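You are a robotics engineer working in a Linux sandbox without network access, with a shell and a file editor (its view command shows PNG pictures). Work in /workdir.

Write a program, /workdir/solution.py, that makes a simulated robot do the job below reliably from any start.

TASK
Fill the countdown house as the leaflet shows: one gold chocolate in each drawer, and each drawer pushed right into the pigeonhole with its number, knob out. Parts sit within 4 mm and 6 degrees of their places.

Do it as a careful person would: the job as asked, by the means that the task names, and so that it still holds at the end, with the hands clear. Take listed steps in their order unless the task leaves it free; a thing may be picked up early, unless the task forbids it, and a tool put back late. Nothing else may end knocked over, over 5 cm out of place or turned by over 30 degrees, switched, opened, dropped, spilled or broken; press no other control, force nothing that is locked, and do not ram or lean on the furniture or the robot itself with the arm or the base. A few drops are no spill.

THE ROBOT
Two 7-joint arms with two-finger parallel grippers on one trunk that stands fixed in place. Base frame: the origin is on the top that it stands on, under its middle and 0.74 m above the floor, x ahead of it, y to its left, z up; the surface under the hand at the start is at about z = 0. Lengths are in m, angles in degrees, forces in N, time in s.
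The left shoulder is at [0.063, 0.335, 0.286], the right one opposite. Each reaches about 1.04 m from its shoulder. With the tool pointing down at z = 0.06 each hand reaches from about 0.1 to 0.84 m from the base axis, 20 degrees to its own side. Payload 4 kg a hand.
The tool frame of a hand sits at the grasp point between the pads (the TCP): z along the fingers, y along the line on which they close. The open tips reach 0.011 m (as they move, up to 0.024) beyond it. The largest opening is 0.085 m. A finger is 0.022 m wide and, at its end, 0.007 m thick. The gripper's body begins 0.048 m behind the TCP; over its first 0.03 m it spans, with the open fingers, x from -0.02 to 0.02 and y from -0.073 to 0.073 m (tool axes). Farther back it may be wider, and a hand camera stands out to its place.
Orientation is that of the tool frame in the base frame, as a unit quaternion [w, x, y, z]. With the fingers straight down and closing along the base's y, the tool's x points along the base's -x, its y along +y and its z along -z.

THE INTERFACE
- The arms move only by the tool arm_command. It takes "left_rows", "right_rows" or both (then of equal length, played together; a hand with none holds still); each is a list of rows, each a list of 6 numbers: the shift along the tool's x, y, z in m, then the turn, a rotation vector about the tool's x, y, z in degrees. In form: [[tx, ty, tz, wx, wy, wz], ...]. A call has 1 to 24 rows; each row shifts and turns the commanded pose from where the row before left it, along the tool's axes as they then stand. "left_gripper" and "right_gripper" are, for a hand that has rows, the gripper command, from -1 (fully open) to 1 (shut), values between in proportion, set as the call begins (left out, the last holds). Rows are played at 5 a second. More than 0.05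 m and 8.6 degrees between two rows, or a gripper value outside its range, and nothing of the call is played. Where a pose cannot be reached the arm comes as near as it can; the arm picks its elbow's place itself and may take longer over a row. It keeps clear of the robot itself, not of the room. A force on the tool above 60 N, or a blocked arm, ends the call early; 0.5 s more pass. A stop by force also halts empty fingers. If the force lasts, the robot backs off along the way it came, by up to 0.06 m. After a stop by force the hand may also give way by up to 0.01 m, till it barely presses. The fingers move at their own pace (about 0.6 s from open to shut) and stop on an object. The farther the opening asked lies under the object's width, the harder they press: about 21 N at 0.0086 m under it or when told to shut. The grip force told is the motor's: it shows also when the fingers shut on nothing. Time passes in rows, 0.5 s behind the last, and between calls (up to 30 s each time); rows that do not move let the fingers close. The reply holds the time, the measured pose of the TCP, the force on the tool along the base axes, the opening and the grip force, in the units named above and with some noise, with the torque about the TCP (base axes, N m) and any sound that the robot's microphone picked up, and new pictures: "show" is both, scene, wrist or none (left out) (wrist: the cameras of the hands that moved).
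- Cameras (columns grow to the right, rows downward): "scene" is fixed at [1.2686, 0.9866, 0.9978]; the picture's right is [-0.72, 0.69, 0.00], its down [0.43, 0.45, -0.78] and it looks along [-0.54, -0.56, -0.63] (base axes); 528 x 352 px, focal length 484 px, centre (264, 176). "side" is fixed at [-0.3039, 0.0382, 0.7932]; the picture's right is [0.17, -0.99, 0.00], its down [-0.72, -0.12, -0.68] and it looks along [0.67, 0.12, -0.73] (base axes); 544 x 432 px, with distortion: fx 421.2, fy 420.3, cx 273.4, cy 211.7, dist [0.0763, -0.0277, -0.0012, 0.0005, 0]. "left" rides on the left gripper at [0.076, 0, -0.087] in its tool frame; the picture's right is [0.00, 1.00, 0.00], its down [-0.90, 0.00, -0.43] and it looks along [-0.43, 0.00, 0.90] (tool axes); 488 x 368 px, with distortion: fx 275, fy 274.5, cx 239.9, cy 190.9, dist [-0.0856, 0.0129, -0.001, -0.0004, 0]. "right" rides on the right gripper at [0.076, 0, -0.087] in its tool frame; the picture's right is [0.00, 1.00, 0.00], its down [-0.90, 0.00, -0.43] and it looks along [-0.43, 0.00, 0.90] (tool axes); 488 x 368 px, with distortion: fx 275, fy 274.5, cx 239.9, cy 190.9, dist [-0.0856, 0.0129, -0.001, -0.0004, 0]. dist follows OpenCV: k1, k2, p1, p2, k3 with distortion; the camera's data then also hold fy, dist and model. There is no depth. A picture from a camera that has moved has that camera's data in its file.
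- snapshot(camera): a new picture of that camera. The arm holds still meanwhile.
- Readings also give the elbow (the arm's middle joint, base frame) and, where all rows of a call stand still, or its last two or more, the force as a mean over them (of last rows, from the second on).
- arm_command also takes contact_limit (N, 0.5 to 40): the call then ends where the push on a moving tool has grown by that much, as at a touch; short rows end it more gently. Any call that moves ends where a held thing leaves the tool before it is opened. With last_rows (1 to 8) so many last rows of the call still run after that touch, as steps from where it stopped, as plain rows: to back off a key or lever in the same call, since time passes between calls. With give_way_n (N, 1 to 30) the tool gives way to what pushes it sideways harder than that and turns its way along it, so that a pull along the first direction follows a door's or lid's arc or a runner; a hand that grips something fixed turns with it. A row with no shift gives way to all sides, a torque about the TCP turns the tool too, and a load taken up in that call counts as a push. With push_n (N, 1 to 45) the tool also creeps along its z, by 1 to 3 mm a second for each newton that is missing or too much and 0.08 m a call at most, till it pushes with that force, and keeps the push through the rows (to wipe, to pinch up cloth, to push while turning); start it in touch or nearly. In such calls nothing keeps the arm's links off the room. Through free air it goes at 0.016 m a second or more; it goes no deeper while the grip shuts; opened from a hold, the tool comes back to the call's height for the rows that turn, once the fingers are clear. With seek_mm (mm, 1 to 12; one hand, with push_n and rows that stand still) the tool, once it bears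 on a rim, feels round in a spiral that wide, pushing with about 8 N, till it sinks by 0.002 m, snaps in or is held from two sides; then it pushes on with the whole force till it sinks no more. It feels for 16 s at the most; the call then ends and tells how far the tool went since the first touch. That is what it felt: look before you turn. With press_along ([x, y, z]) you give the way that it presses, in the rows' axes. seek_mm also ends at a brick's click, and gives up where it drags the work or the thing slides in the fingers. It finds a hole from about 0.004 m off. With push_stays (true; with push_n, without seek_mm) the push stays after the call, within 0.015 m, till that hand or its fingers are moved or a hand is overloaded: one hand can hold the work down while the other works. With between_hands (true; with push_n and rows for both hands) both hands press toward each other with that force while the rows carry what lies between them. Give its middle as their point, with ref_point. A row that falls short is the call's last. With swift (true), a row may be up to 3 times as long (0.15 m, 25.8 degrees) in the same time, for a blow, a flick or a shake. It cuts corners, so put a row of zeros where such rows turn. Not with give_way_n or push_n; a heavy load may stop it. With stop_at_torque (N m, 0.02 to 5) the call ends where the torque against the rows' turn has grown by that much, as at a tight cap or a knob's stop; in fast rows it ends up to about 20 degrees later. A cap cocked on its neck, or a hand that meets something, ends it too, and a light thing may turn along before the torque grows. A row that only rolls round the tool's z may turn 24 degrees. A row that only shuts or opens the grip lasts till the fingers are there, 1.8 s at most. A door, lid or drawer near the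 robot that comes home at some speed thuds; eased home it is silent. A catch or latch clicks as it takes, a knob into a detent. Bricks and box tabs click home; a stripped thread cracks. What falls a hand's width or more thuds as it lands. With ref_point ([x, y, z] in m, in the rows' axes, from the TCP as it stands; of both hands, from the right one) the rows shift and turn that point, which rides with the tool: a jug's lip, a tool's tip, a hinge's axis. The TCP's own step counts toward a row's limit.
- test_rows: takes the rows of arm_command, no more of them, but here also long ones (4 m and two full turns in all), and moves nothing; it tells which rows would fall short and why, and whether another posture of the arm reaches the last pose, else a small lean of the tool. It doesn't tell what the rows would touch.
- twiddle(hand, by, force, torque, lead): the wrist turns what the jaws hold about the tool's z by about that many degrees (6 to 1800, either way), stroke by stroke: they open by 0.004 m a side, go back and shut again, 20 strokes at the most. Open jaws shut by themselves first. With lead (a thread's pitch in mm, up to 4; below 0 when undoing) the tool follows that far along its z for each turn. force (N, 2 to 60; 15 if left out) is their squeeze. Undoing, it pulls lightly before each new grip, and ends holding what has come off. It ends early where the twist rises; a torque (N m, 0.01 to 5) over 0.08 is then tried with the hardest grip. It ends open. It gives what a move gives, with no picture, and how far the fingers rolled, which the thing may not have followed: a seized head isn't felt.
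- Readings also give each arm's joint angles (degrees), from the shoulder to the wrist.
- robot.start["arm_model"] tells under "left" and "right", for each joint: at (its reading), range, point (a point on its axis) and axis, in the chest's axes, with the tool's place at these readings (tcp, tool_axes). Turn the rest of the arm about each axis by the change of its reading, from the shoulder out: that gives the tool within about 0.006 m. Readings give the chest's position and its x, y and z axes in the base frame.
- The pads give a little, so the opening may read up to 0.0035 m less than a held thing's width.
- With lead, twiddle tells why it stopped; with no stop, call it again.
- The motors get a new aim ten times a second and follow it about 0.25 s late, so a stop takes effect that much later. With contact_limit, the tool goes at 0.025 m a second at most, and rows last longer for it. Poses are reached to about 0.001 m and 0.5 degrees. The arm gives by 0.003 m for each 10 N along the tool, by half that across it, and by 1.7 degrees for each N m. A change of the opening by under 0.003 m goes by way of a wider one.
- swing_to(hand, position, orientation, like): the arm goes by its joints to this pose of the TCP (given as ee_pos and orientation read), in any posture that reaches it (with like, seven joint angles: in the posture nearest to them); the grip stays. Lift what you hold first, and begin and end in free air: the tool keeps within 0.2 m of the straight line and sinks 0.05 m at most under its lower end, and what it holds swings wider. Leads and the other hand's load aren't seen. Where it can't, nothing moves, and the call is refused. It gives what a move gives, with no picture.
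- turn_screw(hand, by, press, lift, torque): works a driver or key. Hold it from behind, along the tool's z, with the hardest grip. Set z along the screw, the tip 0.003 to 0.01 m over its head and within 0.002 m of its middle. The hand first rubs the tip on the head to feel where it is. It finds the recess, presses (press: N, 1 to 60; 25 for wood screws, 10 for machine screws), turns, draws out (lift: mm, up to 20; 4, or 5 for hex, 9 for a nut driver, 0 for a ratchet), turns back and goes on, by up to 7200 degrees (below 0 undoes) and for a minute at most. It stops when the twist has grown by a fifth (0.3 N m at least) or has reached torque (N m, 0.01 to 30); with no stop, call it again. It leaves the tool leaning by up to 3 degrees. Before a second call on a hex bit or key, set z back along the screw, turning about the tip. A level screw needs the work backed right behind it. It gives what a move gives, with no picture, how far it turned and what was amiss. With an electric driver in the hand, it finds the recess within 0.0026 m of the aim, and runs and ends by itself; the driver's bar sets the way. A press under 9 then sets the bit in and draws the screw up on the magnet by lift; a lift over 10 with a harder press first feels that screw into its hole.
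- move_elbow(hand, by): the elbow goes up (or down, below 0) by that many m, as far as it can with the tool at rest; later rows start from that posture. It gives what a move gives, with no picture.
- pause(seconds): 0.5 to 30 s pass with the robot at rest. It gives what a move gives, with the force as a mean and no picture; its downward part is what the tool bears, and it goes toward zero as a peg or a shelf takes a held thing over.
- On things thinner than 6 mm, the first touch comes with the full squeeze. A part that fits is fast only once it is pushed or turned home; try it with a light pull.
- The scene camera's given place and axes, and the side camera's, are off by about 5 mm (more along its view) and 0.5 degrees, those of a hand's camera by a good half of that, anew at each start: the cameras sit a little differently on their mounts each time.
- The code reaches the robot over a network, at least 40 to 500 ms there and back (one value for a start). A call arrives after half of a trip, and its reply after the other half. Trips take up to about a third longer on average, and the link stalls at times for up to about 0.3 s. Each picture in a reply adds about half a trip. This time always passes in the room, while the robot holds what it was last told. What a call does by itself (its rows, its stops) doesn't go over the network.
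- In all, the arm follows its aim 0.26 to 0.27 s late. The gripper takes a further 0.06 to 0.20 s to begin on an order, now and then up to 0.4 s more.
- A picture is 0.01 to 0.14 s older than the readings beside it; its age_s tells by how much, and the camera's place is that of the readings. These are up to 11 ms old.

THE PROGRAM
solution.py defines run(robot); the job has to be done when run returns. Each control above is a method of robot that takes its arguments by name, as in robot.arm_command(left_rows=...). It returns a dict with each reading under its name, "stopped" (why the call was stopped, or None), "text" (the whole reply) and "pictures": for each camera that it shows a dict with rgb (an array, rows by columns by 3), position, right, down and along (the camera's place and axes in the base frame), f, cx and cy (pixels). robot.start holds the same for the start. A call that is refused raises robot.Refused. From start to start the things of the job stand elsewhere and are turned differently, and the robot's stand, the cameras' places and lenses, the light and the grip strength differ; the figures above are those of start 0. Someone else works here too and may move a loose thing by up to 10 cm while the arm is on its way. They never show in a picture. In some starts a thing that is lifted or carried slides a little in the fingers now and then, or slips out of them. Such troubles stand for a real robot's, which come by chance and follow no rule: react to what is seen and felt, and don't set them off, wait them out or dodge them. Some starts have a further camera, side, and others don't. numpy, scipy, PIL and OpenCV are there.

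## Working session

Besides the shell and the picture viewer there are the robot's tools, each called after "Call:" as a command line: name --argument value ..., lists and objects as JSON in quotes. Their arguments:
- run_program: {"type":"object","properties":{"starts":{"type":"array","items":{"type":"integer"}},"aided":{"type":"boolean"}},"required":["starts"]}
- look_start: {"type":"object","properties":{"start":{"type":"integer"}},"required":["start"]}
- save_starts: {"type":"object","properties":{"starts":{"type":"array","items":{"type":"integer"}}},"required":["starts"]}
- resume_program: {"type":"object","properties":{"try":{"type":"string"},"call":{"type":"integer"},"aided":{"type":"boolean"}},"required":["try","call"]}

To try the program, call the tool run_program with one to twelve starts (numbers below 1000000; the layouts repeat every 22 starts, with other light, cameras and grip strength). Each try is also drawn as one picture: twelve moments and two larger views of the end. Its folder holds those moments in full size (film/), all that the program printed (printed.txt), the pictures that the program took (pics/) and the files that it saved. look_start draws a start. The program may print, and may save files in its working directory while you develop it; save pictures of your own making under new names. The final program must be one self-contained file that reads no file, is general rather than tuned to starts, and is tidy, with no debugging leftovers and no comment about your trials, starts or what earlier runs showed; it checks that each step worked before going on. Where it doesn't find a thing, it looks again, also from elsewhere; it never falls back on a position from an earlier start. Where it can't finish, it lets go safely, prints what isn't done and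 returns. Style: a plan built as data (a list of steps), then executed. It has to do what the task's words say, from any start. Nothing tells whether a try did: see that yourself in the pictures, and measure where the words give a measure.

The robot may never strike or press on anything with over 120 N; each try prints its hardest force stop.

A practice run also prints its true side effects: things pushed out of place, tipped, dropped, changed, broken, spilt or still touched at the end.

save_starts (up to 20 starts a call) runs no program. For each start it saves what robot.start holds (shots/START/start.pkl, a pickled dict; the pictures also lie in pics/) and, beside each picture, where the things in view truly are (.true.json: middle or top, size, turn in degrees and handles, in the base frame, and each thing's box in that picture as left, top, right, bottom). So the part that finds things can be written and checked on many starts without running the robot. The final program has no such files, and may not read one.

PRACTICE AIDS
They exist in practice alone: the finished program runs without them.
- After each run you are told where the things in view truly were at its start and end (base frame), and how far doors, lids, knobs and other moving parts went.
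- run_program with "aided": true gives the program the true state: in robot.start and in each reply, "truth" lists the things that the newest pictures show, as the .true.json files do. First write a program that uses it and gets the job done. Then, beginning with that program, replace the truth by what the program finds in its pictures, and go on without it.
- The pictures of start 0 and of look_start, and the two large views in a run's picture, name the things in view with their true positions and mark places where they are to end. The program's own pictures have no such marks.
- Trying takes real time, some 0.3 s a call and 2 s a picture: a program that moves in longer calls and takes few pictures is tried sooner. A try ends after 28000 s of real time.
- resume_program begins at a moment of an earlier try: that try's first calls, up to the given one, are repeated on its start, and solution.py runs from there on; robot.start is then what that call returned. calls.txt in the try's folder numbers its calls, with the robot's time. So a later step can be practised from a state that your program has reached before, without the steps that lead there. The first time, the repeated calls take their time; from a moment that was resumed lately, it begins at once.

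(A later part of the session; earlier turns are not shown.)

```bash
cd /workdir; cat src/p3*.py
```

```text
# ---------------------------------------------------------------- pictures

def camera_pose(picture):
    pose = shift(*picture["position"])
    axes = np.array([picture["right"], picture["down"], picture["along"]], float).T
    pose[:3, :3] = Rotation.from_matrix(axes).as_matrix()
    return pose


class View:
    """A picture and its camera. `mount` corrects the camera's given place."""

    def __init__(self, picture, mount=np.eye(4), opening=None):
        self.given = camera_pose(picture)
        self.pose = self.given @ mount
        self.doubt = 0.008 if opening is None else 0.0      # a fixed camera is placed roughly
        self.focal = np.array([picture["f"], picture.get("fy", picture["f"])], float)
        self.centre = np.array([picture["cx"], picture["cy"]], float)
        self.lens = np.array(picture.get("dist", np.zeros(5)), float)
        self.image = cv2.GaussianBlur(np.asarray(picture["rgb"], np.float32), (0, 0), 0.6)
        self.hsv = cv2.cvtColor(self.image / 255, cv2.COLOR_RGB2HSV)
        table = self.image[self.matching("table")]
        if len(table) > 5000:
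            tint = np.median(table, axis=0)
            self.hsv = cv2.cvtColor(self.image * (TABLE_TINT * tint[1] / tint / 255), cv2.COLOR_RGB2HSV)
        self.cache = {}
        clear = np.zeros(self.image.shape[:2], np.uint8)
        clear[3:-3, 3:-3] = 1
        for corners in fingers(opening).corners() if opening is not None else ():
            pixels = self.pixels(apply(inverse(CAMERA @ mount), corners))
            outline = cv2.convexHull(pixels.round().astype(np.int32))
            cv2.fillConvexPoly(clear, outline, 0)
            cv2.polylines(clear, [outline], True, 0, 9)
        self.clear = clear.astype(np.float32)

    @property
    def eye(self):
        return self.pose[:3, 3]

    def pixels(self, points):
        """Project points given in the camera's axes."""
        flat = np.clip(points[..., :2] / np.maximum(points[..., 2:], 1e-3), -1.4, 1.4)
        x, y = flat[..., 0], flat[..., 1]
        k1, k2, p1, p2, k3 = self.lens
        r2 = x * x + y * y
        gain = 1 + r2 * (k1 + r2 * (k2 + r2 * k3))
        bent = np.stack([x * gain + 2 * p1 * x * y + p2 * (r2 + 2 * x * x),
                         y * gain + p1 * (r2 + 2 * y * y) + 2 * p2 * x * y], axis=-1)
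        return bent * self.focal + self.centre

    def project(self, points):
        return self.pixels(apply(inverse(self.pose), points))

    def at_height(self, pixels, height):
        """Where the rays through these pixels meet a level plane."""
        pixels = (np.reshape(pixels, (-1, 1, 2)) - self.centre) / self.focal
        flat = cv2.undistortPoints(pixels, np.eye(3), self.lens)[:, 0]
        rays = np.c_[flat, np.ones(len(flat))] @ self.pose[:3, :3].T
        return self.eye + rays * ((height - self.eye[2]) / np.minimum(rays[:, 2:], -1e-3))

    def scale(self, point):
        """Pixels per metre at a point."""
        return self.focal[0] / max(apply(inverse(self.pose), point)[2], 0.02)

    @staticmethod
    def read(image, pixels):
        columns = np.clip(np.rint(pixels[..., 0]), 0, image.shape[1] - 1).astype(int)
        rows = np.clip(np.rint(pixels[..., 1]), 0, image.shape[0] - 1).astype(int)
        return image[rows, columns]

    def shows(self, points, hiders=NOTHING):
        """Which of the points lie in the picture, clear of the fingers and of these blocks."""
        return (self.read(self.clear, self.project(points)) > 0) & ~hiders.hide(points, self.eye)

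    def matching(self, name):
        hue, saturation, value = np.moveaxis(self.hsv, -1, 0)
        return np.any([((hue - low) % 360 <= high - low) & (value >= light)
                       & (saturation >= least) & (saturation <= most)
                       for low, high, least, most, light in PAINT[name]], axis=0)

    def paint(self, name):
        if name not in self.cache:
            allowed = self.clear - self.paint("table") if name == "white" else self.clear
            self.cache[name] = allowed * self.matching(name)
        return self.cache[name]

    def patches(self, name, height):
        """Outline, middle and area of each patch of a paint, taken to lie at this height."""
        mask = cv2.morphologyEx(self.paint(name), cv2.MORPH_CLOSE, np.ones((3, 3))).astype(np.uint8)
        for outline in cv2.findContours(mask, cv2.RETR_EXTERNAL, cv2.CHAIN_APPROX_SIMPLE)[0]:
            moments = cv2.moments(cv2.convexHull(outline))
            if moments["m00"] >= 12:
                pixel = np.array([moments["m10"], moments["m01"]]) / moments["m00"]
                middle = self.at_height(pixel, height)[0]
                if np.linalg.norm(middle[:2]) < 1.15:
                    yield outline, middle, cv2.contourArea(outline) / self.scale(middle) ** 2

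    def blobs(self, name, height, least, most):
        """Middles of the patches of a paint with an area in this range, largest first."""
        found = [(area, middle) for _, middle, area in self.patches(name, height) if least <= area <= most]
        return [middle for _, middle in sorted(found, key=lambda blob: -blob[0])]

    def discs(self, name, height, least, most):
        """Middles of the round patches of a paint with a radius in this range, even where they touch."""
        mask, found = np.zeros(self.clear.shape, np.uint8), []
        for outline, _, area in self.patches(name, height):
            single = area < np.pi * most ** 2
            cv2.drawContours(mask, [cv2.convexHull(outline) if single else outline], 0, 1, cv2.FILLED)
        depth = cv2.GaussianBlur(cv2.distanceTransform(mask, cv2.DIST_L2, 5), (0, 0), 0.7)
        peaks = np.argwhere((depth > 1.5) & (depth >= cv2.dilate(depth, np.ones((5, 5)))))
        for row, column in sorted(peaks, key=lambda peak: -depth[tuple(peak)]):
            middle = self.at_height((column, row), height)[0]
            if (least <= (depth[row, column] + 0.5) / self.scale(middle) <= most
                    and all(np.linalg.norm(middle - other) > 2 * least for other in found)):
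                found.append(middle)
        return found

    def edge_maps(self, blur):
        """How strong an edge is at each pixel, for eight directions of its normal."""
        level = max(0, int(round(2 * np.log2(max(blur, 0.7) / 0.7))))
        if level not in self.cache:
            sigma = 0.7 * 2 ** (level / 2)
            smooth = cv2.GaussianBlur(np.sqrt(self.image + 10), (0, 0), sigma)
            gx, gy = (cv2.Sobel(smooth, cv2.CV_32F, *way) * np.float32((sigma + 0.5) / 8)
                      for way in ((1, 0), (0, 1)))
            xx, xy, yy = (np.einsum("ijk,ijk->ij", a, b) for a, b in ((gx, gx), (gx, gy), (gy, gy)))
            across = [np.sqrt(np.abs(xx * np.cos(a) ** 2 + xy * np.sin(2 * a) + yy * np.sin(a) ** 2),
                              dtype=np.float32) for a in np.arange(8) * np.pi / 8]
            maps = np.maximum(np.array(across) - np.roll(across, 4, axis=0), 0)
            self.cache[level] = maps / (maps + 0.8) * self.clear
        return self.cache[level]

    def edge_strengths(self, pixels, normals, blur):
        maps = self.edge_maps(blur)
        way = np.rint(np.arctan2(normals[:, 1], normals[:, 0]) / np.pi * 8).astype(int) % 8
        pixels = np.clip(np.rint(pixels), 0, (maps.shape[2] - 1, maps.shape[1] - 1)).astype(int)
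        return maps[way, pixels[..., 1], pixels[..., 0]]

    def normals(self, points, ways):
        pixels = self.project(points)
        along = unit(self.project(points + ways * MM) - pixels)
        return pixels, along[:, ::-1] * (1, -1)

    def nearest_edges(self, pixels, normals, reach):
        """The offset along each normal to a strong edge close by, and that edge's strength."""
        offsets = np.arange(-reach - 1, reach + 1.01, 0.25)
        profile = 0
        for aside in (-1.5, 0, 1.5):
            line = (pixels + normals[:, ::-1] * (aside, -aside))[:, None]
            line = (line + normals[:, None] * offsets[:, None]).astype(np.float32)
            profile = profile + cv2.remap(self.image, line[..., 0], line[..., 1], cv2.INTER_CUBIC,
                                          borderMode=cv2.BORDER_REPLICATE) / 3
        slope = np.linalg.norm(profile[:, 4:] - profile[:, :-4], axis=-1)
        before, here, after, offsets = slope[:, :-2], slope[:, 1:-1], slope[:, 2:], offsets[3:-3]
        merit = ((here >= before) & (here > after)) * here * np.exp(-(offsets / reach) ** 2)
        best = np.arange(len(merit)), merit.argmax(axis=1)
        bend = np.minimum(before[best] - 2 * here[best] + after[best], -1e-6)
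        found = offsets[best[1]] + 0.125 * np.clip((before[best] - after[best]) / bend, -1, 1)
        return found, here[best] * (merit[best] > 0)


# ---------------------------------------------------------------- fitting shapes to pictures

LEVEL = (20, 20, 0, 0, 0, 20)       # how freely a pose may change, in mm and degrees
FREE = (20,) * 6
SNUG = (1.5, 1.5, 1.5, 0.15, 0.15, 0.15)
FAINT = 4.0                         # the weakest edge that counts, in grey levels per pixel


class Sighting:
    """A shape's edge points at a pose, paired with the edges that a picture shows there."""

    def __init__(self, view, shape, pose, reach, hiders=NOTHING):
        points, ways = shape.edges(apply(inverse(pose), view.eye))
        seen = view.shows(apply(pose, points), hiders)
        self.view, self.points, self.share = view, points[seen], seen.mean()
        self.pixels = self.normals = np.zeros((0, 2))
        self.offsets = self.weights = np.zeros(0)
        self.length = 5 * MM * np.linalg.norm(np.cross(
            ways[seen], unit(apply(inverse(pose), view.eye) - self.points)), axis=1).sum()
        if seen.any():
            self.pixels, self.normals = view.normals(apply(pose, self.points),
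                                                     ways[seen] @ pose[:3, :3].T)
            self.offsets, strength = view.nearest_edges(self.pixels, self.normals, reach)
            self.weights = (strength > FAINT) * np.minimum(strength / 20, 1)

    def misfit(self, pose, camera):
        pixels = self.view.pixels(apply(inverse(camera) @ pose, self.points))
        return (((pixels - self.pixels) * self.normals).sum(axis=1) - self.offsets) * self.weights

    def support(self):
        """The share of the edge points in sight that have an edge right at them."""
        return ((np.abs(self.offsets) < 1.0) & (self.weights > 0)).sum() / max(len(self.points), 8)


def solve(misfit, values, freedom):
    """Robust least squares; `freedom` tells how far from zero each value is likely to be."""
    values, freedom = np.array(values, float), np.array(freedom, float)
    free = np.flatnonzero(freedom)
    errors = misfit(values)
    slopes = np.array([(misfit(values + step) - errors) / 0.01
                       for step in np.eye(len(values))[free] * 0.01]).T
    prior, change = 1 / freedom[free] ** 2, np.zeros(len(free))
    for width in (3.0, 1.5, 0.8, 0.5, 0.5):
        weighted = slopes.T / (1 + ((errors + slopes @ change) / width) ** 2)
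        change = -np.linalg.solve(weighted @ slopes + np.diag(prior),
                                  weighted @ errors + prior * values[free])
    values[free] += change
    return values


def refine(views, shape, pose, hiders=NOTHING, freedom=LEVEL, pivot=None, guess=None):
    """Move a pose, in the axes of `pivot`, till the shape's edges lie on those of the pictures."""
    pivot = shift(*pose[:3, 3]) if pivot is None else pivot

    def moved(six):
        return pivot @ nudge(six) @ inverse(pivot) @ pose

    def misfit(six):
        return np.concatenate([sighting.misfit(moved(six), sighting.view.pose) for sighting in sightings])

    six = np.zeros(6) if guess is None else six_of(inverse(pivot) @ guess @ inverse(pose) @ pivot)
    for reach in (3, 2, 1.5, 1.5):
        sightings = [Sighting(view, shape, moved(six), reach, hiders) for view in views]
        if sum(len(sighting.points) for sighting in sightings) < 8:
            break
        six = solve(misfit, six, freedom)
    return moved(six)


def paint_counts(view, shape, pose, moves, hiders=NOTHING):
    """For each paint of a shape and each move of it, how many points have it and how many show."""
    counts = []
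    for name, points in shape.paints(apply(inverse(pose), view.eye)):
        points = apply(pose, points)
        pixels = view.project(points[~hiders.hide(points, view.eye)] + moves[:, None])
        counts.append([view.read(image, pixels).sum(axis=1) for image in (view.paint(name), view.clear)])
    return np.swapaxes(counts, 0, 1)


def paint_merit(hits, seen):
    shares = (hits + 1) / (seen + 2.5)
    return 0.7 * shares[0] + 0.3 * shares[1:].sum(axis=0)


def best_move(view, shape, pose, step, count, hiders=NOTHING, plane=np.eye(4), paint=1.4):
    """Slide a pose over a grid in the x and y of `plane`; the best score and the pose that has it."""
    moves = grid(*[np.arange(-count, count + 1) * step / MM] * 2, (0,)) @ plane[:3, :3].T
    points, ways = shape.edges(apply(inverse(pose), view.eye))
    thin = max(1, len(points) // 70)
    points, ways = apply(pose, points[::thin]), ways[::thin] @ pose[:3, :3].T
    strengths = view.edge_strengths(view.project(points + moves[:, None]), view.normals(points, ways)[1],
                                    0.45 * step * view.scale(pose[:3, 3]))
    scores = (2 * strengths.mean(axis=1)
              + paint * paint_merit(*paint_counts(view, shape, pose, moves, hiders)))
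    return scores.max(), shift(*moves[scores.argmax()]) @ pose


class Find:
    """A pose of a shape, and how well a picture bears it out."""

    def __init__(self, view, shape, pose, hiders=NOTHING):
        sighting = Sighting(view, shape, pose, 1.5, hiders)
        self.pose, self.share, self.support = pose, sighting.share, sighting.support()
        hits, seen = paint_counts(view, shape, pose, np.zeros((1, 3)), hiders)[..., 0]
        self.paint = hits.sum() / max(seen.sum(), 4)
        self.merit = self.support + paint_merit(hits, seen)
        # between slants, the pose counts for more that accounts for more of the edges
        self.weight = ((2 * self.support - 1) * sighting.length / 0.3
                       + 2 * paint_merit(hits, seen) + 0.1 * pose[2, 2])

    def holds(self, support=0.65, share=0.6):
        return self.support >= support and self.share >= share and self.paint >= 0.55


def search(view, shape, poses, step, count, spin, hiders=NOTHING, keep=4):
    """The best find near any of these poses, which lie `spin` degrees apart."""
    rough = sorted((best_move(view, shape, pose, step, count, hiders) for pose in poses),
                   key=lambda tried: -tried[0])
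    kept = []
    for _, pose in rough:
        if len(kept) < keep and all(apart(pose, other)[1] > 2.5 * spin for other in kept):
            kept.append(pose)
    finds = []
    for pose in kept:
        for part in (0.4, 0.16):
            pose = max((best_move(view, shape, spun(pose, shape.middle, k * part * spin), part * step,
                                  2, hiders) for k in (-1, 0, 1)), key=lambda tried: tried[0])[1]
        finds.append(Find(view, shape, refine([view], shape, pose, hiders), hiders))
    return max(finds, key=lambda find: find.merit)


def all_round(place, middle, spin, rest=np.eye(4)):
    """Poses that put the point `middle` of a thing resting so over a place, at every yaw."""
    x, y, _ = apply(rest, middle)
    return [on_table(*place[:2], yaw) @ shift(-x, -y) @ rest for yaw in range(0, 360, spin)]


def best_of(finds, *limits):
    finds = [find for find in finds if find.holds(*limits)]
    return max(finds, key=lambda find: find.merit) if finds else None


# The height and area of a large thing's red patch, and the point of the thing below it.
LANDMARKS = {"house": (0.17, 0.0035, 0.05, (0, -0.018, 0)),
             "leaflet": (0.03, 0.0008, 0.008, (0.145, 0.018, 0))}


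def find_landmark(view, name, hiders=NOTHING):
    height, least, most, middle = LANDMARKS[name]
    finds = [search(view, SHAPES[name], all_round(place, middle, 6), 0.011, 6, 6, hiders)
             for place in view.blobs("red", height, least, most)[:4]]
    return best_of(finds, 0.5, 0.45)


def find_drawer(view, colour, hiders):
    finds = [search(view, SHAPES[colour], all_round(place, DRAWER.middle, 10), 0.004, 3, 10, hiders)
             for place in view.blobs(colour, 0.024, 0.0005, 0.008)[:3]
             if not hiders.hide(place, view.eye)[0]]
    return best_of(finds)


def poses_within(outlines, place):
    """Poses of a drawer, at any slant, whose outlines in some views are much like these."""
    ways, random = CHOCOLATE.CIRCLE[::2, :2], np.random.default_rng(0)
    corners = grid((-24.8, 24.8), (0, 56.9), (0, 38)) - DRAWER.middle

    def misfit(turns, middles):
        points = middles[:, None] + corners @ turns.as_matrix().transpose(0, 2, 1)
        return np.hstack([(view.project(points) @ ways.T).max(axis=1) - (outline[:, 0] @ ways.T).max(axis=0)
                          for view, outline in outlines.items()]) - 0.5

    around = misfit(Rotation.identity(4), place + np.eye(4, 3) * MM)
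    moves = np.linalg.pinv(around[:3] - around[3]) * MM

    def fitted(turns, middles):
        for _ in range(3):
            middles = middles - misfit(turns, middles) @ moves
        return turns, middles, np.abs(misfit(turns, middles)).mean(axis=1)

    turns, middles, errors = fitted(Rotation.from_quat(random.normal(size=(3000, 4))), place[None])
    kept, quaternions = [], turns.as_quat()
    for index in np.argsort(errors)[:600]:
        if len(kept) < 48 and (np.abs(quaternions[kept] @ quaternions[index]) < 0.98).all():
            kept.append(index)
    for spread in (6, 3, 2, 1):
        kept = np.repeat(kept, 20)
        changes = random.normal(0, spread, (len(kept), 3)) * (np.arange(len(kept)) % 20 > 0)[:, None]
        turns, middles, errors = fitted(Rotation.from_rotvec(changes, degrees=True) * turns[kept],
                                        middles[kept])
        kept = errors.reshape(-1, 20).argmin(axis=1) + np.arange(0, len(kept), 20)
    return [shift(*middles[index]) @ turn(*turns[int(index)].as_rotvec(degrees=True))
            @ shift(*-DRAWER.middle) for index in kept]


def find_fallen(views, colour, place, hiders):
    """The pose of a drawer that may lie, lean or stand on something about a place, or None."""
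    shape, outlines, poses = SHAPES[colour], {}, []
    for view in views:
        patches = [(area, outline) for outline, middle, area in view.patches(colour, place[2])
                   if area > 0.0006 and np.linalg.norm(middle - place) < 0.06
                   and not hiders.hide(middle, view.eye)[0]]
        if patches:
            outlines[view] = max(patches, key=lambda patch: patch[0])[1]
            poses += poses_within({view: outlines[view]}, place)[:12] if len(views) > 1 else []
    if not outlines:
        return None
    poses += poses_within(outlines, place)

    def fitted(pose):
        pose = refine(views, shape, pose, hiders, FREE, pose @ shift(*shape.middle))
        finds = [Find(view, shape, refine([view], shape, pose, hiders, (1, 1, 1, 0, 0, 0)), hiders)
                 for view in outlines]
        return sum(find.weight for find in finds) - 9 * (shape.lowest(pose) < -0.006), pose, finds

    for keep in (4, 2, 1):
        best = sorted(map(fitted, poses), key=lambda fit: -fit[0])[:keep]
        poses = [spun(pose, shape.middle, angle, axis) for _, pose, _ in best
                 for angle, axis in [(0, UP)] + [(angle, axis) for angle in (7, -7, 180) for axis in pose[:3, :3].T]]
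    _, pose, finds = best[0]
    return pose if best_of(finds, 0.7, 0.5) else None


def find_again(view, name, pose, hiders=NOTHING, turns=(0,)):
    """The best find close to where a thing was last seen."""
    step, spin = (0.004, 8) if name in COLOURS else (0.008, 3)
    poses = [spun(pose, SHAPES[name].middle, angle + k * spin) for angle in turns for k in (-1, 0, 1)]
    return search(view, SHAPES[name], poses, step, 4, spin, hiders, len(turns))


def find_unplaced(view, shape, pose, hiders):
    """The best find close to a pose, for a camera whose place along its view is in doubt."""
    starts = [shift(*view.pose[:3, 2] * depth * MM) @ pose for depth in (0, -5, 5, -10, 10)]
    return max((Find(view, shape, refine([view], shape, start, hiders, (20, 20, 20, 0, 0, 20)), hiders)
                for start in starts), key=lambda find: find.support)


def find_held(view, shape, pose, tool):
    """A thing in the fingers, which may have slid and turned a little between the pads."""
    pads = tool @ shift(z=0.015) @ turn(x=90)
    freedom, angles = (4, 4, 2, 3, 3, 6), range(-12, 13, 3)
    if shape is CHOCOLATE:
        freedom, angles = (2.5, 2.5, 1, 0, 0, 0), (0,)
    rough = sorted((best_move(view, shape, pads @ turn(z=angle) @ inverse(pads) @ pose, 0.0015, 4,
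                              plane=pads, paint=0) for angle in angles), key=lambda tried: -tried[0])
    finds = [Find(view, shape, refine([view], shape, pose, NOTHING, freedom, pads, guess))
             for guess in [pose] + [guess for _, guess in rough[:4]]]
    return max(finds, key=lambda find: find.support - np.dot(apart(find.pose, pose), (8, 0.004)))


def find_chocolate(view, place, hiders):
    """The chocolate over a place: upright, unless a close picture fits it far better lying."""
    pose = best_move(view, CHOCOLATE, shift(*place), 0.0015, 4, hiders)[1]
    finds = [Find(view, CHOCOLATE, refine([view], CHOCOLATE, pose, hiders, (20, 20, 0, 0, 0, 0)), hiders)]
    if finds[0].support < 0.88 and finds[0].share > 0.9 and view.scale(place) > 1100:
        finds += [search(view, CHOCOLATE, all_round(place, CHOCOLATE.middle, 20, raised(rest, place[2])),
                         0.0015, 3, 20, hiders, 3) for rest in TIPPED_CHOCOLATE]
    return max(finds, key=lambda find: find.support + 0.1 * (find is finds[0]))


class Contents:
    """What a picture shows in a drawer: a chocolate glints, and its outline tells its place."""

    def __init__(self, view, drawer, hiders=NOTHING):
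        window = view.clear.copy()
        for height in (35, 41):
            mouth = view.project(grid((-20.5, 20.5), (4.5, 52.5), (height,), drawer))[[0, 1, 3, 2]]
            window *= cv2.fillConvexPoly(np.zeros_like(window), mouth.round().astype(np.int32), 1)

        def shown(points):
            return view.read(window, view.project(points)) * ~hiders.hide(points, view.eye).reshape(
                points.shape[:-1])

        middle = drawer @ CHOCOLATE_PLACE
        moves = grid(np.arange(-10, 10.1), np.arange(-13, 13.1), (0,)) @ drawer[:3, :3].T
        domes = apply(middle, UP * 0.018) + moves
        self.share = shown(domes).mean()
        shade = np.log(view.image[..., 1] + 25)
        size = 2 * int(0.006 * view.scale(drawer[:3, 3])) + 1
        glints = cv2.morphologyEx(shade, cv2.MORPH_TOPHAT, np.ones((size, size))) * window
        self.glint = glints.max()
        spot = view.at_height(cv2.minMaxLoc(glints)[3], domes[0, 2])
        moves = moves[np.argsort(np.linalg.norm(domes - spot, axis=1))[:200]]
        points, ways = CHOCOLATE.edges(apply(inverse(middle), view.eye))
        points = apply(middle, points)
        normals = view.normals(points, ways @ drawer[:3, :3].T)[1]
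        seen = shown(points + moves[:, None])
        strengths = view.edge_strengths(view.project(points + moves[:, None]), normals, 0.7)
        scores = (strengths * seen).sum(axis=1) / (seen.sum(axis=1) + 4)
        self.outline = scores.max()
        self.pose = inverse(drawer) @ shift(*moves[scores >= 0.95 * scores.max()].mean(axis=0)) @ middle
        slant = tilt_of(unit(view.eye - middle[:3, 3]))
        self.doubt = (1 + (slant / 15) ** 2) / view.scale(middle[:3, 3]) / max(self.share, 0.1) ** 2
        self.full = self.share > 0.6 and self.glint > 0.7 and self.outline > 0.26
        self.empty = self.share > 0.9 and self.glint < 0.5


def find_chocolates(view, hiders=NOTHING):
    """Poses of the loose chocolates in sight, on the tray or on the table."""
    poses = []
    for place in view.discs("gold", 0.014, 0.008, 0.015):
        around = view.project(grid((-20, 0, 20), (-20, 0, 20), (0,)) + place * (1, 1, 0))
        white, table = (view.read(view.paint(name), around).sum() for name in ("white", "table"))
        if white + table >= 3 and not hiders.hide(place, view.eye)[0]:
            find = find_chocolate(view, np.r_[place[:2], TRAY_FLOOR * (white >= table)], hiders)
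            if find.holds(0.6, 0.7):
                poses.append(find.pose)
    return poses


def find_protrusion(view, colour, house, hiders=NOTHING):
    """By how many millimetres a drawer stands out of its pigeonhole; None if it isn't seen there."""
    hole, hiders = house @ pigeonhole(colour), hiders + SHAPES["house"].blocks.at(house)
    finds = {out: Find(view, SHAPES[colour], in_hole(hole, out), hiders) for out in range(-1, 42)}
    out = max(finds, key=lambda out: finds[out].merit)
    return out if finds[out].holds(0.6, 0.1) else None


def calibrate(seen):
    """A hand camera's place on its mount, from (view, name, pose, hiders) of things on the table."""
    start = {name: levelled(pose) for _, name, pose, _ in seen}
    views = list(dict.fromkeys(view for view, *_ in seen))
    freedom = (4, 4, 8, 0.4, 0.4, 0.4) + (1, 1, 1, 0.1, 0.1, 0.1) * len(views) + LEVEL * len(start)
    values = np.zeros(len(freedom))

    def placed(values):
        mount, *moves = map(nudge, values.reshape(-1, 6))
        return ({view: view.given @ mount @ move for view, move in zip(views, moves)},
                {name: start[name] @ move for name, move in zip(start, moves[len(views):])})

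    def misfit(values):
        cameras, poses = placed(values)
        return np.concatenate([sighting.misfit(poses[name], cameras[sighting.view])
                               for name, sighting in sightings])

    for _ in range(3):
        sightings = [(name, Sighting(view, SHAPES[name], pose, 1.5, hiders))
                     for view, name, pose, hiders in seen]
        values = solve(misfit, solve(misfit, values, freedom), freedom)
        cameras, poses = placed(values)
        for view in views:
            view.pose = cameras[view]
        seen = [(view, name, poses[name], hiders) for view, name, _, hiders in seen]
    return nudge(values[:6])
```

```bash
cd /workdir; cat src/p4*.py src/p5*.py src/p6*.py
```

```text
# ---------------------------------------------------------------- what is known of the table

TABLE = boxes(((-2000, 2000), (-2000, 2000), (-500, 0)))
CELL, CELLS, CORNER = 0.01, (130, 170), np.array([-0.2, -0.85, 0])
CELL_PLACES = CORNER + CELL * np.argwhere(np.ones(CELLS + (1,)))
CENTRED = 2.8 * MM          # how far from the middle of its drawer a chocolate may be left
SHIFTED = 3.4 * MM          # and how far from there it may slide while the drawer is carried


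class Setback(Exception):
    """A step did not work out; it is tried anew after another look."""


class Impasse(Setback):
    """No way is found to do a step as things stand; it waits till something has been moved."""


class Known(dict):
    """What is known of each thing; to need what isn't known is a setback."""

    def __missing__(self, name):
        raise Setback(f"{name} has been lost from sight")


def shape_of(name):
    return SHAPES[name.split()[0]]


def upright(pose):
    return pose[2, 2] > 0.98


class World:
    """Where the things were last seen, and which parts of the table are bare."""

    def __init__(self):
        self.poses = Known()        # of the things that stand on the table
        self.blur = {}              # how far off each of these poses may be
        self.filled = Known()       # the contents of each filled drawer
        self.staged = {}            # where each drawer was found to have room to be worked at
        self.housed = {}            # how many millimetres each drawer in the house stands out
        self.fallen = set()         # the drawers that may lie tipped
        self.numbers = itertools.count()
        self.top = np.zeros(CELLS, bool)        # where the table's top has ever shown
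        self.bare = np.zeros(CELLS, bool)       # where it showed when last looked at

    def chocolates(self):
        return [name for name in self.poses if name.startswith("chocolate")]

    def good_chocolates(self):
        return [name for name in self.chocolates() if upright(self.poses[name])]

    def off_centre(self, colour):
        """The chocolate's offset from the middle of its drawer, in the drawer's axes."""
        return (self.filled[colour].pose - CHOCOLATE_PLACE)[:3, 3]

    def centred(self, colour):
        return colour in self.filled and np.linalg.norm(self.off_centre(colour)) <= CENTRED

    def forget(self, name):
        self.poses.pop(name, None)

    @contextmanager
    def supposing(self, name, pose):
        poses = self.poses
        self.poses = Known({**poses, name: pose})
        yield
        self.poses = poses

    def hole(self, colour):
        return self.poses["house"] @ pigeonhole(colour)

    def solids(self, *spared):
        poses = dict(self.poses)
        if "house" in poses:
            poses.update({colour: in_hole(self.hole(colour), out) for colour, out in self.housed.items()})
        return sum((shape_of(name).blocks.at(pose) for name, pose in poses.items()
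                    if name not in spared), NOTHING)

    def is_bare(self, points):
        cells = np.rint((points - CORNER)[:, :2] / CELL).astype(int)
        return self.bare[tuple(np.clip(cells, 0, np.subtract(CELLS, 1)).T)].all()

    def over_table(self, pose):
        """Whether a thing is at this table, and not among the things of a neighbouring one."""
        return (np.linalg.norm(CELL_PLACES[self.top.ravel()] - pose[:3, 3], axis=1) < 0.09).sum() >= 8

    def blur_of(self, view, pose):
        return max(view.doubt, 1 / view.scale(pose[:3, 3]))

    def note(self, name, pose, blur):
        """Take a pose unless a sharper picture has shown the thing at that same place."""
        if name in self.poses and blur > 1.5 * self.blur[name]:
            if np.linalg.norm(apply(pose - self.poses[name], shape_of(name).middle)) < 3 * blur + 3 * MM:
                return
        self.poses[name], self.blur[name] = pose, blur
        if upright(pose) and blur < 0.7 * MM:
            self.fallen.discard(name)

    def observe(self, view, hiders=NOTHING, held=None):
        cells = np.flatnonzero(view.shows(CELL_PLACES))
        table = view.read(view.paint("table"), view.project(CELL_PLACES[cells])) > 0
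        self.top.flat[cells[table]] = True
        for name in ("house", "leaflet") + COLOURS:
            if name not in self.housed and name != held:
                self.follow(view, name, hiders + self.solids(name))
        for colour in COLOURS:
            if colour in self.poses and upright(self.poses[colour]):
                self.follow_contents(view, colour, hiders + self.solids(colour))
        self.follow_chocolates(view, hiders + self.solids(*self.chocolates()))
        if not view.doubt:
            seen = ~(hiders + self.solids()).grown(0.004).hide(CELL_PLACES[cells], view.eye)
            self.bare.flat[cells[seen]] = table[seen]

    def follow(self, view, name, hiders):
        """Bring a thing's pose up to date, or forget it where its place is seen to be empty."""
        known, share = self.poses.get(name), 0
        if known is not None:
            share = Sighting(view, SHAPES[name], known, 1.5, hiders).share
        if share >= 0.6 and upright(known):
            blur = self.blur_of(view, known)
            turns = (0,)
            if blur < 0.8 * self.blur[name] and self.blur[name] > (1 if name in COLOURS else 4) * MM:
                turns = (0, 90, 180, 270) if name in COLOURS else (0, 180)
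            find = find_again(view, name, known, hiders, turns)
            if find.holds(0.8 if name in self.fallen else 0.55, 0.55):
                return self.note(name, find.pose, blur)
        if name in COLOURS:
            find = find_drawer(view, name, hiders)
        else:
            find = find_landmark(view, name, hiders) if known is None or share > 0.8 else None
        if find and self.over_table(find.pose) and (known is None or share > 0.8 or find.support > 0.75):
            self.note(name, find.pose, self.blur_of(view, find.pose))
        elif share > 0.8 and not view.doubt:
            self.forget(name)

    def follow_contents(self, view, colour, hiders):
        pose = self.poses[colour]
        if self.blur_of(view, pose) < 1.3 * MM and Find(view, SHAPES[colour], pose, hiders).holds(0.5):
            contents = Contents(view, pose, hiders)
            if contents.full and contents.doubt < 1.5 * self.filled.get(colour, contents).doubt:
                self.filled[colour] = contents
            elif contents.empty:
                self.filled.pop(colour, None)

    def follow_chocolates(self, view, hiders):
        unseen = self.chocolates()
        for pose in filter(self.over_table, find_chocolates(view, hiders)):
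            same = [name for name in unseen if apart(pose, self.poses[name])[0] < 0.021]
            name, *doubles = same or [f"chocolate {next(self.numbers)}"]
            unseen = [other for other in unseen if other not in same]
            for double in doubles:
                self.forget(double)
            self.note(name, pose, self.blur_of(view, pose))
        for name in unseen if not view.doubt else ():
            find = Find(view, CHOCOLATE, self.poses[name], hiders)
            if find.share > 0.9 and find.paint < 0.4:
                self.forget(name)


# ---------------------------------------------------------------- the arms

SAFE_HEIGHT = 0.34          # of the tool point, for a swing above all things
JOINT_MARGINS = 9, 5        # what is kept clear of the joints' limits, as a rule and at need
STRAIGHT = 13               # the bend at which an elbow counts as stretched out
WRIST = 0.31                # from the wrist's middle to the tool point
MAST = rod((0, 0, 0), (-0.16, 0, 1.0), 0.03) + boxes(((-60, 70), (-75, 75), (0, 130)))


def pointing(azimuth, tilt=0.0):
    """The tool with its camera toward an azimuth and its fingers tilted that way from down."""
    return turn(z=azimuth) @ turn(x=180) @ turn(y=tilt)


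def looking(target, azimuth, tilt, distance):
    """The tool pose that has a target in the middle of the picture's part above the fingers."""
    spot = apply(CAMERA, unit(np.array([0, -0.25, 1])) * distance)
    return shift(*target) @ pointing(azimuth, tilt) @ shift(*-spot)


@dataclass
class Leg:
    """A stretch of the tool's way, and what the hand and its load must keep clear of on it."""

    poses: list
    opening: float
    obstacles: Blocks
    margin: float = 2 * MM
    load: Blocks = NOTHING

    def gap(self):
        steps = self.poses[:1] + between(self.poses, 0.015)
        hand = fingers(self.opening) + HAND_BODY.grown(5 * MM)
        return min(hand.at(steps).gap(self.obstacles + TABLE),
                   self.load.at(steps).gap(self.obstacles)) - self.margin


class Arm:
    """The model of an arm, to try out moves before they are made."""

    def __init__(self, start, side):
        model = start["arm_model"][side]
        chest = shift(*start["chest position"])
        chest[:3, :3] = np.transpose(start["chest axes"])
        self.zero, self.range = np.array(model["at"]), np.array(model["range"], float)
        self.range[3, 0] = STRAIGHT
        self.points = apply(chest, model["point"])
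        self.axes = unit(np.array(model["axis"]) @ chest[:3, :3].T)
        self.tool = chest @ shift(*model["tcp"])
        self.tool[:3, :3] = chest[:3, :3] @ Rotation.from_matrix(
            np.transpose(model["tool_axes"])).as_matrix()
        self.twists = np.zeros((7, 4, 4))
        self.twists[:, :3, :3] = np.cross(np.eye(3), self.axes[:, None])
        self.twists[:, :3, 3] = np.cross(self.points, self.axes)
        self.shoulder, elbow, wrist = self.points[[1, 3, 5]]
        upper, fore = unit(elbow - self.shoulder), unit(wrist - elbow)
        self.rods = {2: rod(self.shoulder + 0.16 * upper, elbow + 0.05 * upper, 0.05),
                     4: rod(elbow, wrist + 0.04 * fore, 0.045),
                     5: rod(wrist, apply(self.tool, (0, 0, -0.17)), 0.042)}
        self.column = post(48, 340).at(shift(*self.points[0, :2]))
        self.span = np.linalg.norm(np.diff(self.points[[1, 3, 5]], axis=0), axis=1)
        self.margin = JOINT_MARGINS[0]
        self.set_park(0)

    def set_park(self, azimuth):
        """Where the hand waits, high above the table, and the posture for that."""
        self.park = on_table(*self.shoulder[:2], azimuth) @ shift(0.34 + abs(azimuth) * 0.002, 0, 0.45)
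        self.park = self.park @ pointing(0)
        self.parked = next(self.postures(self.park))

    def frames(self, posture):
        """How each link has moved from where the model shows it."""
        angles = np.radians(posture - self.zero)[:, None, None]
        turns = (np.eye(4) + self.twists * np.sin(angles)
                 + self.twists @ self.twists * (1 - np.cos(angles)))
        return np.array(list(itertools.accumulate(turns, np.matmul)))

    def links(self, postures):
        frames = np.array([self.frames(posture) for posture in postures])
        return sum((link.at(frames[:, joint]) for joint, link in self.rods.items()), NOTHING)

    def body(self, posture):
        hand = (HAND_BODY + fingers(0.085)).at(self.frames(posture)[6] @ self.tool)
        return self.links([posture]) + hand

    def reach(self, pose, posture, swivel=None):
        """The posture for a pose that is nearest to the given one; `swivel` sets the elbow aside."""
        aside = unit(np.cross(UP, apply(pose, (0, 0, -WRIST)) - self.shoulder))
        for _ in range(40):
            frames = self.frames(posture)
            tool = frames[6] @ self.tool
            axes = (frames[:, :3, :3] @ self.axes[..., None])[..., 0]
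            points = (frames[:, :3, :3] @ self.points[..., None])[..., 0] + frames[:, :3, 3]
            twist = cv2.Rodrigues(pose[:3, :3] @ tool[:3, :3].T)[0][:, 0]
            error = np.r_[pose[:3, 3] - tool[:3, 3], 0.3 * twist]
            slopes = np.c_[np.cross(axes, tool[:3, 3] - points), 0.3 * axes].T
            if swivel is not None:
                error = np.r_[error, swivel - (points[3] - self.shoulder) @ aside]
                lever = np.cross(axes, points[3] - points) @ aside
                slopes = np.vstack([slopes, lever * (np.arange(7) < 3)])
            if np.linalg.norm(error) < 0.5 * MM:
                return posture
            change = np.degrees(slopes.T @ np.linalg.solve(
                slopes @ slopes.T + 3e-4 * np.eye(len(error)), error))
            posture = posture + change * min(1, 25 / np.abs(change).max())
        return None

    def allows(self, posture, margin=None):
        margin = self.margin if margin is None else margin
        return posture is not None and ((self.range[:, 0] + margin < posture).all()
                                        and (posture < self.range[:, 1] - margin).all())

    def postures(self, pose):
        """Postures with the elbow up that reach a pose, the plainest first."""
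        wrist = apply(pose, (0, 0, -WRIST)) - self.shoulder
        bend = (wrist @ wrist - self.span @ self.span) / (2 * self.span.prod())
        if not np.cos(np.radians(self.range[3, 1] - self.margin)) < bend < 1:
            return
        ahead = np.cross(self.axes[1], UP)
        azimuth = np.degrees(np.arctan2(wrist[1], wrist[0]) - np.arctan2(ahead[1], ahead[0]))
        seed = np.array([wrap(self.zero[0] + azimuth * self.axes[0, 2]), 25, 0, 80, 0, 70, 0])
        for flip in (False, True):
            for swivel in (0, 0.07, -0.07, 0.14, -0.14, 0.21, -0.21):
                posture = self.reach(pose, seed, swivel)
                if posture is not None and flip:
                    other = posture * (1, 1, 1, 1, 1, -1, 1) + (0, 0, 0, 0, 180, 0, 180)
                    posture = self.reach(pose, other, swivel)
                if posture is not None and self.allows(wrap(posture)):
                    yield wrap(posture)

    def follow(self, poses, posture, obstacles, margin=None):
        """Whether the arm gets through these poses, within its joints' ranges and clear of things."""
        path = [posture]
        for pose in between(poses):
            path.append(self.reach(pose, path[-1]))
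            if not self.allows(path[-1], margin) or np.abs(path[-1] - path[-2]).max() > 25:
                return False
        upper = self.rods[2].at([inverse(frames[6] @ self.tool) @ frames[2]
                                 for frames in map(self.frames, path)])
        return min(self.links(path).gap(obstacles + TABLE), upper.gap(HAND_BODY)) > 0.008

    def aloft(self, pose):
        """The pose set upright, raised above all things and at a distance that suits the arm."""
        top = turn(*unit(np.cross(UP, pose[:3, 2])) * tilt_of(-pose[:3, 2])) @ pose
        outward = (apply(pose, (0, 0, -WRIST)) - self.shoulder) * (1, 1, 0)
        top[:3, 3] = self.shoulder + unit(outward) * np.clip(np.linalg.norm(outward), 0.27, 0.55)
        top[2, 3] = SAFE_HEIGHT
        return top


class Hand:
    """Commands and readings of one hand. `reading` is shared with the other hand."""

    def __init__(self, robot, reading, side):
        self.robot, self.reading, self.side = robot, reading, side
        self.arm = Arm(robot.start, side)
        self.mount = None           # of its camera, once that is calibrated
        self.carry = None           # what it is carrying
        self.trail = []             # the poses it has gone through with that

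    @property
    def pose(self):
        w, x, y, z = self.reading[f"{self.side}_orientation"]
        pose = shift(*self.reading[f"{self.side}_ee_pos"])
        pose[:3, :3] = Rotation.from_quat([x, y, z, w]).as_matrix()
        return pose

    @property
    def posture(self):
        return np.array(self.reading[f"{self.side}_joint angles"], float)

    @property
    def opening(self):
        return self.reading[f"{self.side}_opening"]

    @property
    def squeeze(self):
        return self.reading[f"{self.side}_grip_force"]

    def holds(self, grip):
        return -0.004 < self.opening - grip.width < 0.003 and self.squeeze > 2

    def call(self, control, **arguments):
        try:
            self.reading.update(control(**arguments))
        except self.robot.Refused as refusal:
            raise Setback(f"a move was refused: {refusal}") from None
        return self.reading.get("stopped")

    def play(self, rows, opening=None, touch=None, press=None):
        """Play rows, and two still ones to let the arm settle."""
        arguments = {f"{self.side}_rows": rows + [[0.0] * 6] * 2, "contact_limit": touch, "push_n": press}
        if opening is not None:
            arguments[f"{self.side}_gripper"] = float(np.clip(1 - opening / 0.0425, -1, 1))
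        return self.call(self.robot.arm_command,
                         **{name: value for name, value in arguments.items() if value is not None})

    def grip(self, opening):
        self.play([], opening)

    def glide(self, poses, stride=0.04, **manner):
        """Go through poses on straight lines; tells why the move stopped early, if it did."""
        steps = [self.pose] + between([self.pose] + poses, stride)
        rows = [np.r_[(inverse(a) @ b)[:3, 3], turn_between(a, b)].tolist()
                for a, b in zip(steps, steps[1:])]
        for first in range(0, len(rows), 22):
            if stopped := self.play(rows[first:first + 22], **manner):
                self.trail += steps[:np.argmin([apart(step, self.pose)[0] for step in steps])]
                return stopped
        self.trail += steps
        return None

    def move(self, *poses, **manner):
        self.arrived(poses[-1], self.glide(list(poses), **manner))

    def swing(self, pose, posture):
        """Swing by the joints; the robot may need more than one go to find a way."""
        x, y, z, w = Rotation.from_matrix(pose[:3, :3]).as_quat().tolist()
        for _ in range(3):
            with suppress(self.robot.Refused):
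                self.reading.update(self.robot.swing_to(
                    hand=self.side, position=pose[:3, 3].tolist(), orientation=[w, x, y, z],
                    like=posture.tolist()))
                return self.arrived(pose, self.reading["stopped"])
        raise Setback(f"the {self.side} arm finds no way to swing")

    def arrived(self, pose, stopped):
        distance, angle = apart(self.pose, pose)
        if stopped or distance > 10 * MM or angle > 3:
            raise Setback(stopped.split(";")[0] if stopped else f"the {self.side} hand fell short")

    def view(self):
        self.call(self.robot.snapshot, camera=self.side)
        return View(self.reading["pictures"][self.side],
                    np.eye(4) if self.mount is None else self.mount, self.opening)


# ---------------------------------------------------------------- the robot at its table

class Station:
    """The two hands and what they know: looking around, and getting to places safely."""

    def __init__(self, robot):
        self.robot, self.world = robot, World()
        reading = dict(robot.start)
        self.hands = [Hand(robot, reading, side) for side in HANDS]
        self.busy = None            # the hand that moved last

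    def other(self, hand):
        return self.hands[hand is self.hands[0]]

    def backward(self):
        """The way toward the wall that the house and the leaflet turn their backs on."""
        return unit(sum((pose[:3, 1] for name, pose in self.world.poses.items()
                         if name in ("house", "leaflet")), np.zeros(3)))

    def choose_parks(self):
        """Let each hand wait away from the other where the room is open on its side."""
        x, y, _ = -self.backward()
        for hand, limits in zip(self.hands, ((0, 70), (-70, 0))):
            hand.arm.set_park(np.clip(np.degrees(np.arctan2(y, x)), *limits))

    def fixtures(self, hand):
        """What a hand must avoid besides the things: the robot itself and the room behind them."""
        idle, back = self.other(hand).arm, self.backward()
        blocks = MAST + hand.arm.column + idle.column + idle.body(idle.parked).grown(0.015)
        if back.any():
            limit = max(arm.shoulder @ back for arm in (hand.arm, idle)) + 0.16
            frame = shift(*back * limit) @ turn(z=np.degrees(np.arctan2(back[1], back[0])))
            blocks += boxes(((0, 500), (-1500, 1500), (0, 1500)), frame=frame)
        return blocks

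    def room(self, hand, *spared):
        return self.world.solids(*spared) + self.fixtures(hand)

    def posture_through(self, hand, legs, room):
        """A posture at the first pose of these legs from which the arm gets through all of them."""
        poses = [pose for leg in legs for pose in leg.poses]
        return next((posture for posture in hand.arm.postures(poses[0])
                     if hand.arm.follow(poses, posture, room)), None)

    def robot_blocks(self, *spared):
        return sum((hand.arm.column + (NOTHING if hand in spared else hand.arm.body(hand.posture))
                    for hand in self.hands), MAST)

    def rise(self, hand):
        """Draw a hand out from among the things, by the way with the most room that the arm can go."""
        room, untried = self.room(hand), list(range(5))
        while hand.pose[2, 3] < SAFE_HEIGHT - 0.02:
            pose = hand.pose
            inward = shift(*unit((hand.arm.shoulder - pose[:3, 3]) * (1, 1, 0)) * 0.04)
            ways = [[pose, clear, hand.arm.aloft(clear)] for clear in (
                pose, pose @ shift(z=-0.04), raised(pose, 0.05), raised(pose, 0.15),
                inward @ raised(pose, 0.06))]

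            def merit(index):
                gap = Leg(between(ways[index], 0.015)[1:], hand.opening, room).gap()
                return gap > 0, hand.arm.follow(ways[index], hand.posture, NOTHING, 0), round(gap, 2)

            if not untried:
                raise Setback(f"the {hand.side} hand can't be drawn clear")
            untried.remove(best := max(untried, key=merit))
            hand.glide(ways[best][1:])

    def park(self, hand):
        if apart(hand.pose, hand.arm.park)[0] > 0.01:
            self.rise(hand)
            hand.swing(hand.arm.park, hand.arm.parked)

    def swing(self, hand, pose, posture):
        self.park(self.other(hand))
        self.rise(hand)
        self.busy = hand
        hand.swing(pose, posture)

    def look(self, hand, held=None, load=NOTHING):
        view = hand.view()
        view.hiders = self.robot_blocks(hand) + load
        self.world.observe(view, view.hiders, held)
        return view

    def visit(self, hand, poses):
        """Take a picture from the first of these poses that the hand can get to."""
        room = self.room(hand)
        for pose in poses:
            top = hand.arm.aloft(pose) if pose[2, 3] < SAFE_HEIGHT else pose
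            leg = Leg([top, pose], hand.opening, room, 0.025)
            posture = self.posture_through(hand, [leg], room) if leg.gap() >= 0 else None
            if posture is not None:
                self.swing(hand, top, posture)
                if top is not pose:
                    hand.move(pose)
                return self.look(hand)
        return None

    def look_at(self, target, distance=0.45, aside=0):
        """Look down on a place with the nearer hand."""
        for hand in sorted(self.hands, key=lambda hand: np.linalg.norm(hand.arm.shoulder - target)):
            x, y, _ = target - hand.arm.shoulder
            ahead = np.degrees(np.arctan2(y, x)) + aside
            view = self.visit(hand, (looking(target, ahead + angle, tilt, distance)
                                     for angle in (0, 40, -40) for tilt in (12, 25, 0, -15, 38)))
            if view:
                return view
        return None

    def sightings(self, hand, target, distance, azimuths):
        """Look at a place from several sides; which things each picture shows, and where."""
        world, seen = self.world, []
        for azimuth in azimuths:
            known = dict(world.poses)
            view = self.visit(hand, (looking(target, azimuth + angle, tilt, distance)
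                                     for angle in (0, 25, -25, 45) for tilt in (15, 30, 0, -15)))
            for name, pose in {**known, **world.poses}.items() if view else ():
                hiders = view.hiders + world.solids(name)
                if name in COLOURS + ("house",) and Find(view, SHAPES[name], pose, hiders).share > 0.5:
                    find = find_unplaced(view, SHAPES[name], find_again(view, name, pose, hiders).pose, hiders)
                    if find.holds(0.65, 0.5):
                        seen.append((view, name, find.pose, hiders))
        return seen

    def calibrate(self, hand):
        """Find where a hand's camera sits, from pictures of the same things from all round and close by."""
        house, shoulder = self.world.poses["house"], hand.arm.shoulder
        target = apply(house, (0, -0.1, 0.05))
        outward = (target - shoulder) * (1, 1, 0)
        target = target - unit(outward) * max(np.linalg.norm(outward) - 0.46, 0)
        seen = self.sightings(hand, target, 0.36, yaw_of(house) + np.array([90, 0, 270, 180]))
        if len({id(view) for view, *_ in seen}) < 2:
            raise Setback(f"too little was seen to calibrate the {hand.side} camera")
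        hand.mount = calibrate(seen)
        drawers = [apply(pose, DRAWER.middle) for name, pose in self.world.poses.items() if name in COLOURS]
        if drawers:
            target = min(drawers, key=lambda middle: np.linalg.norm(middle - shoulder))
            x, y, _ = target - shoulder
            azimuths = np.degrees(np.arctan2(y, x)) + np.array([0, 120])
            hand.mount = calibrate(seen + self.sightings(hand, target, 0.2, azimuths))
```

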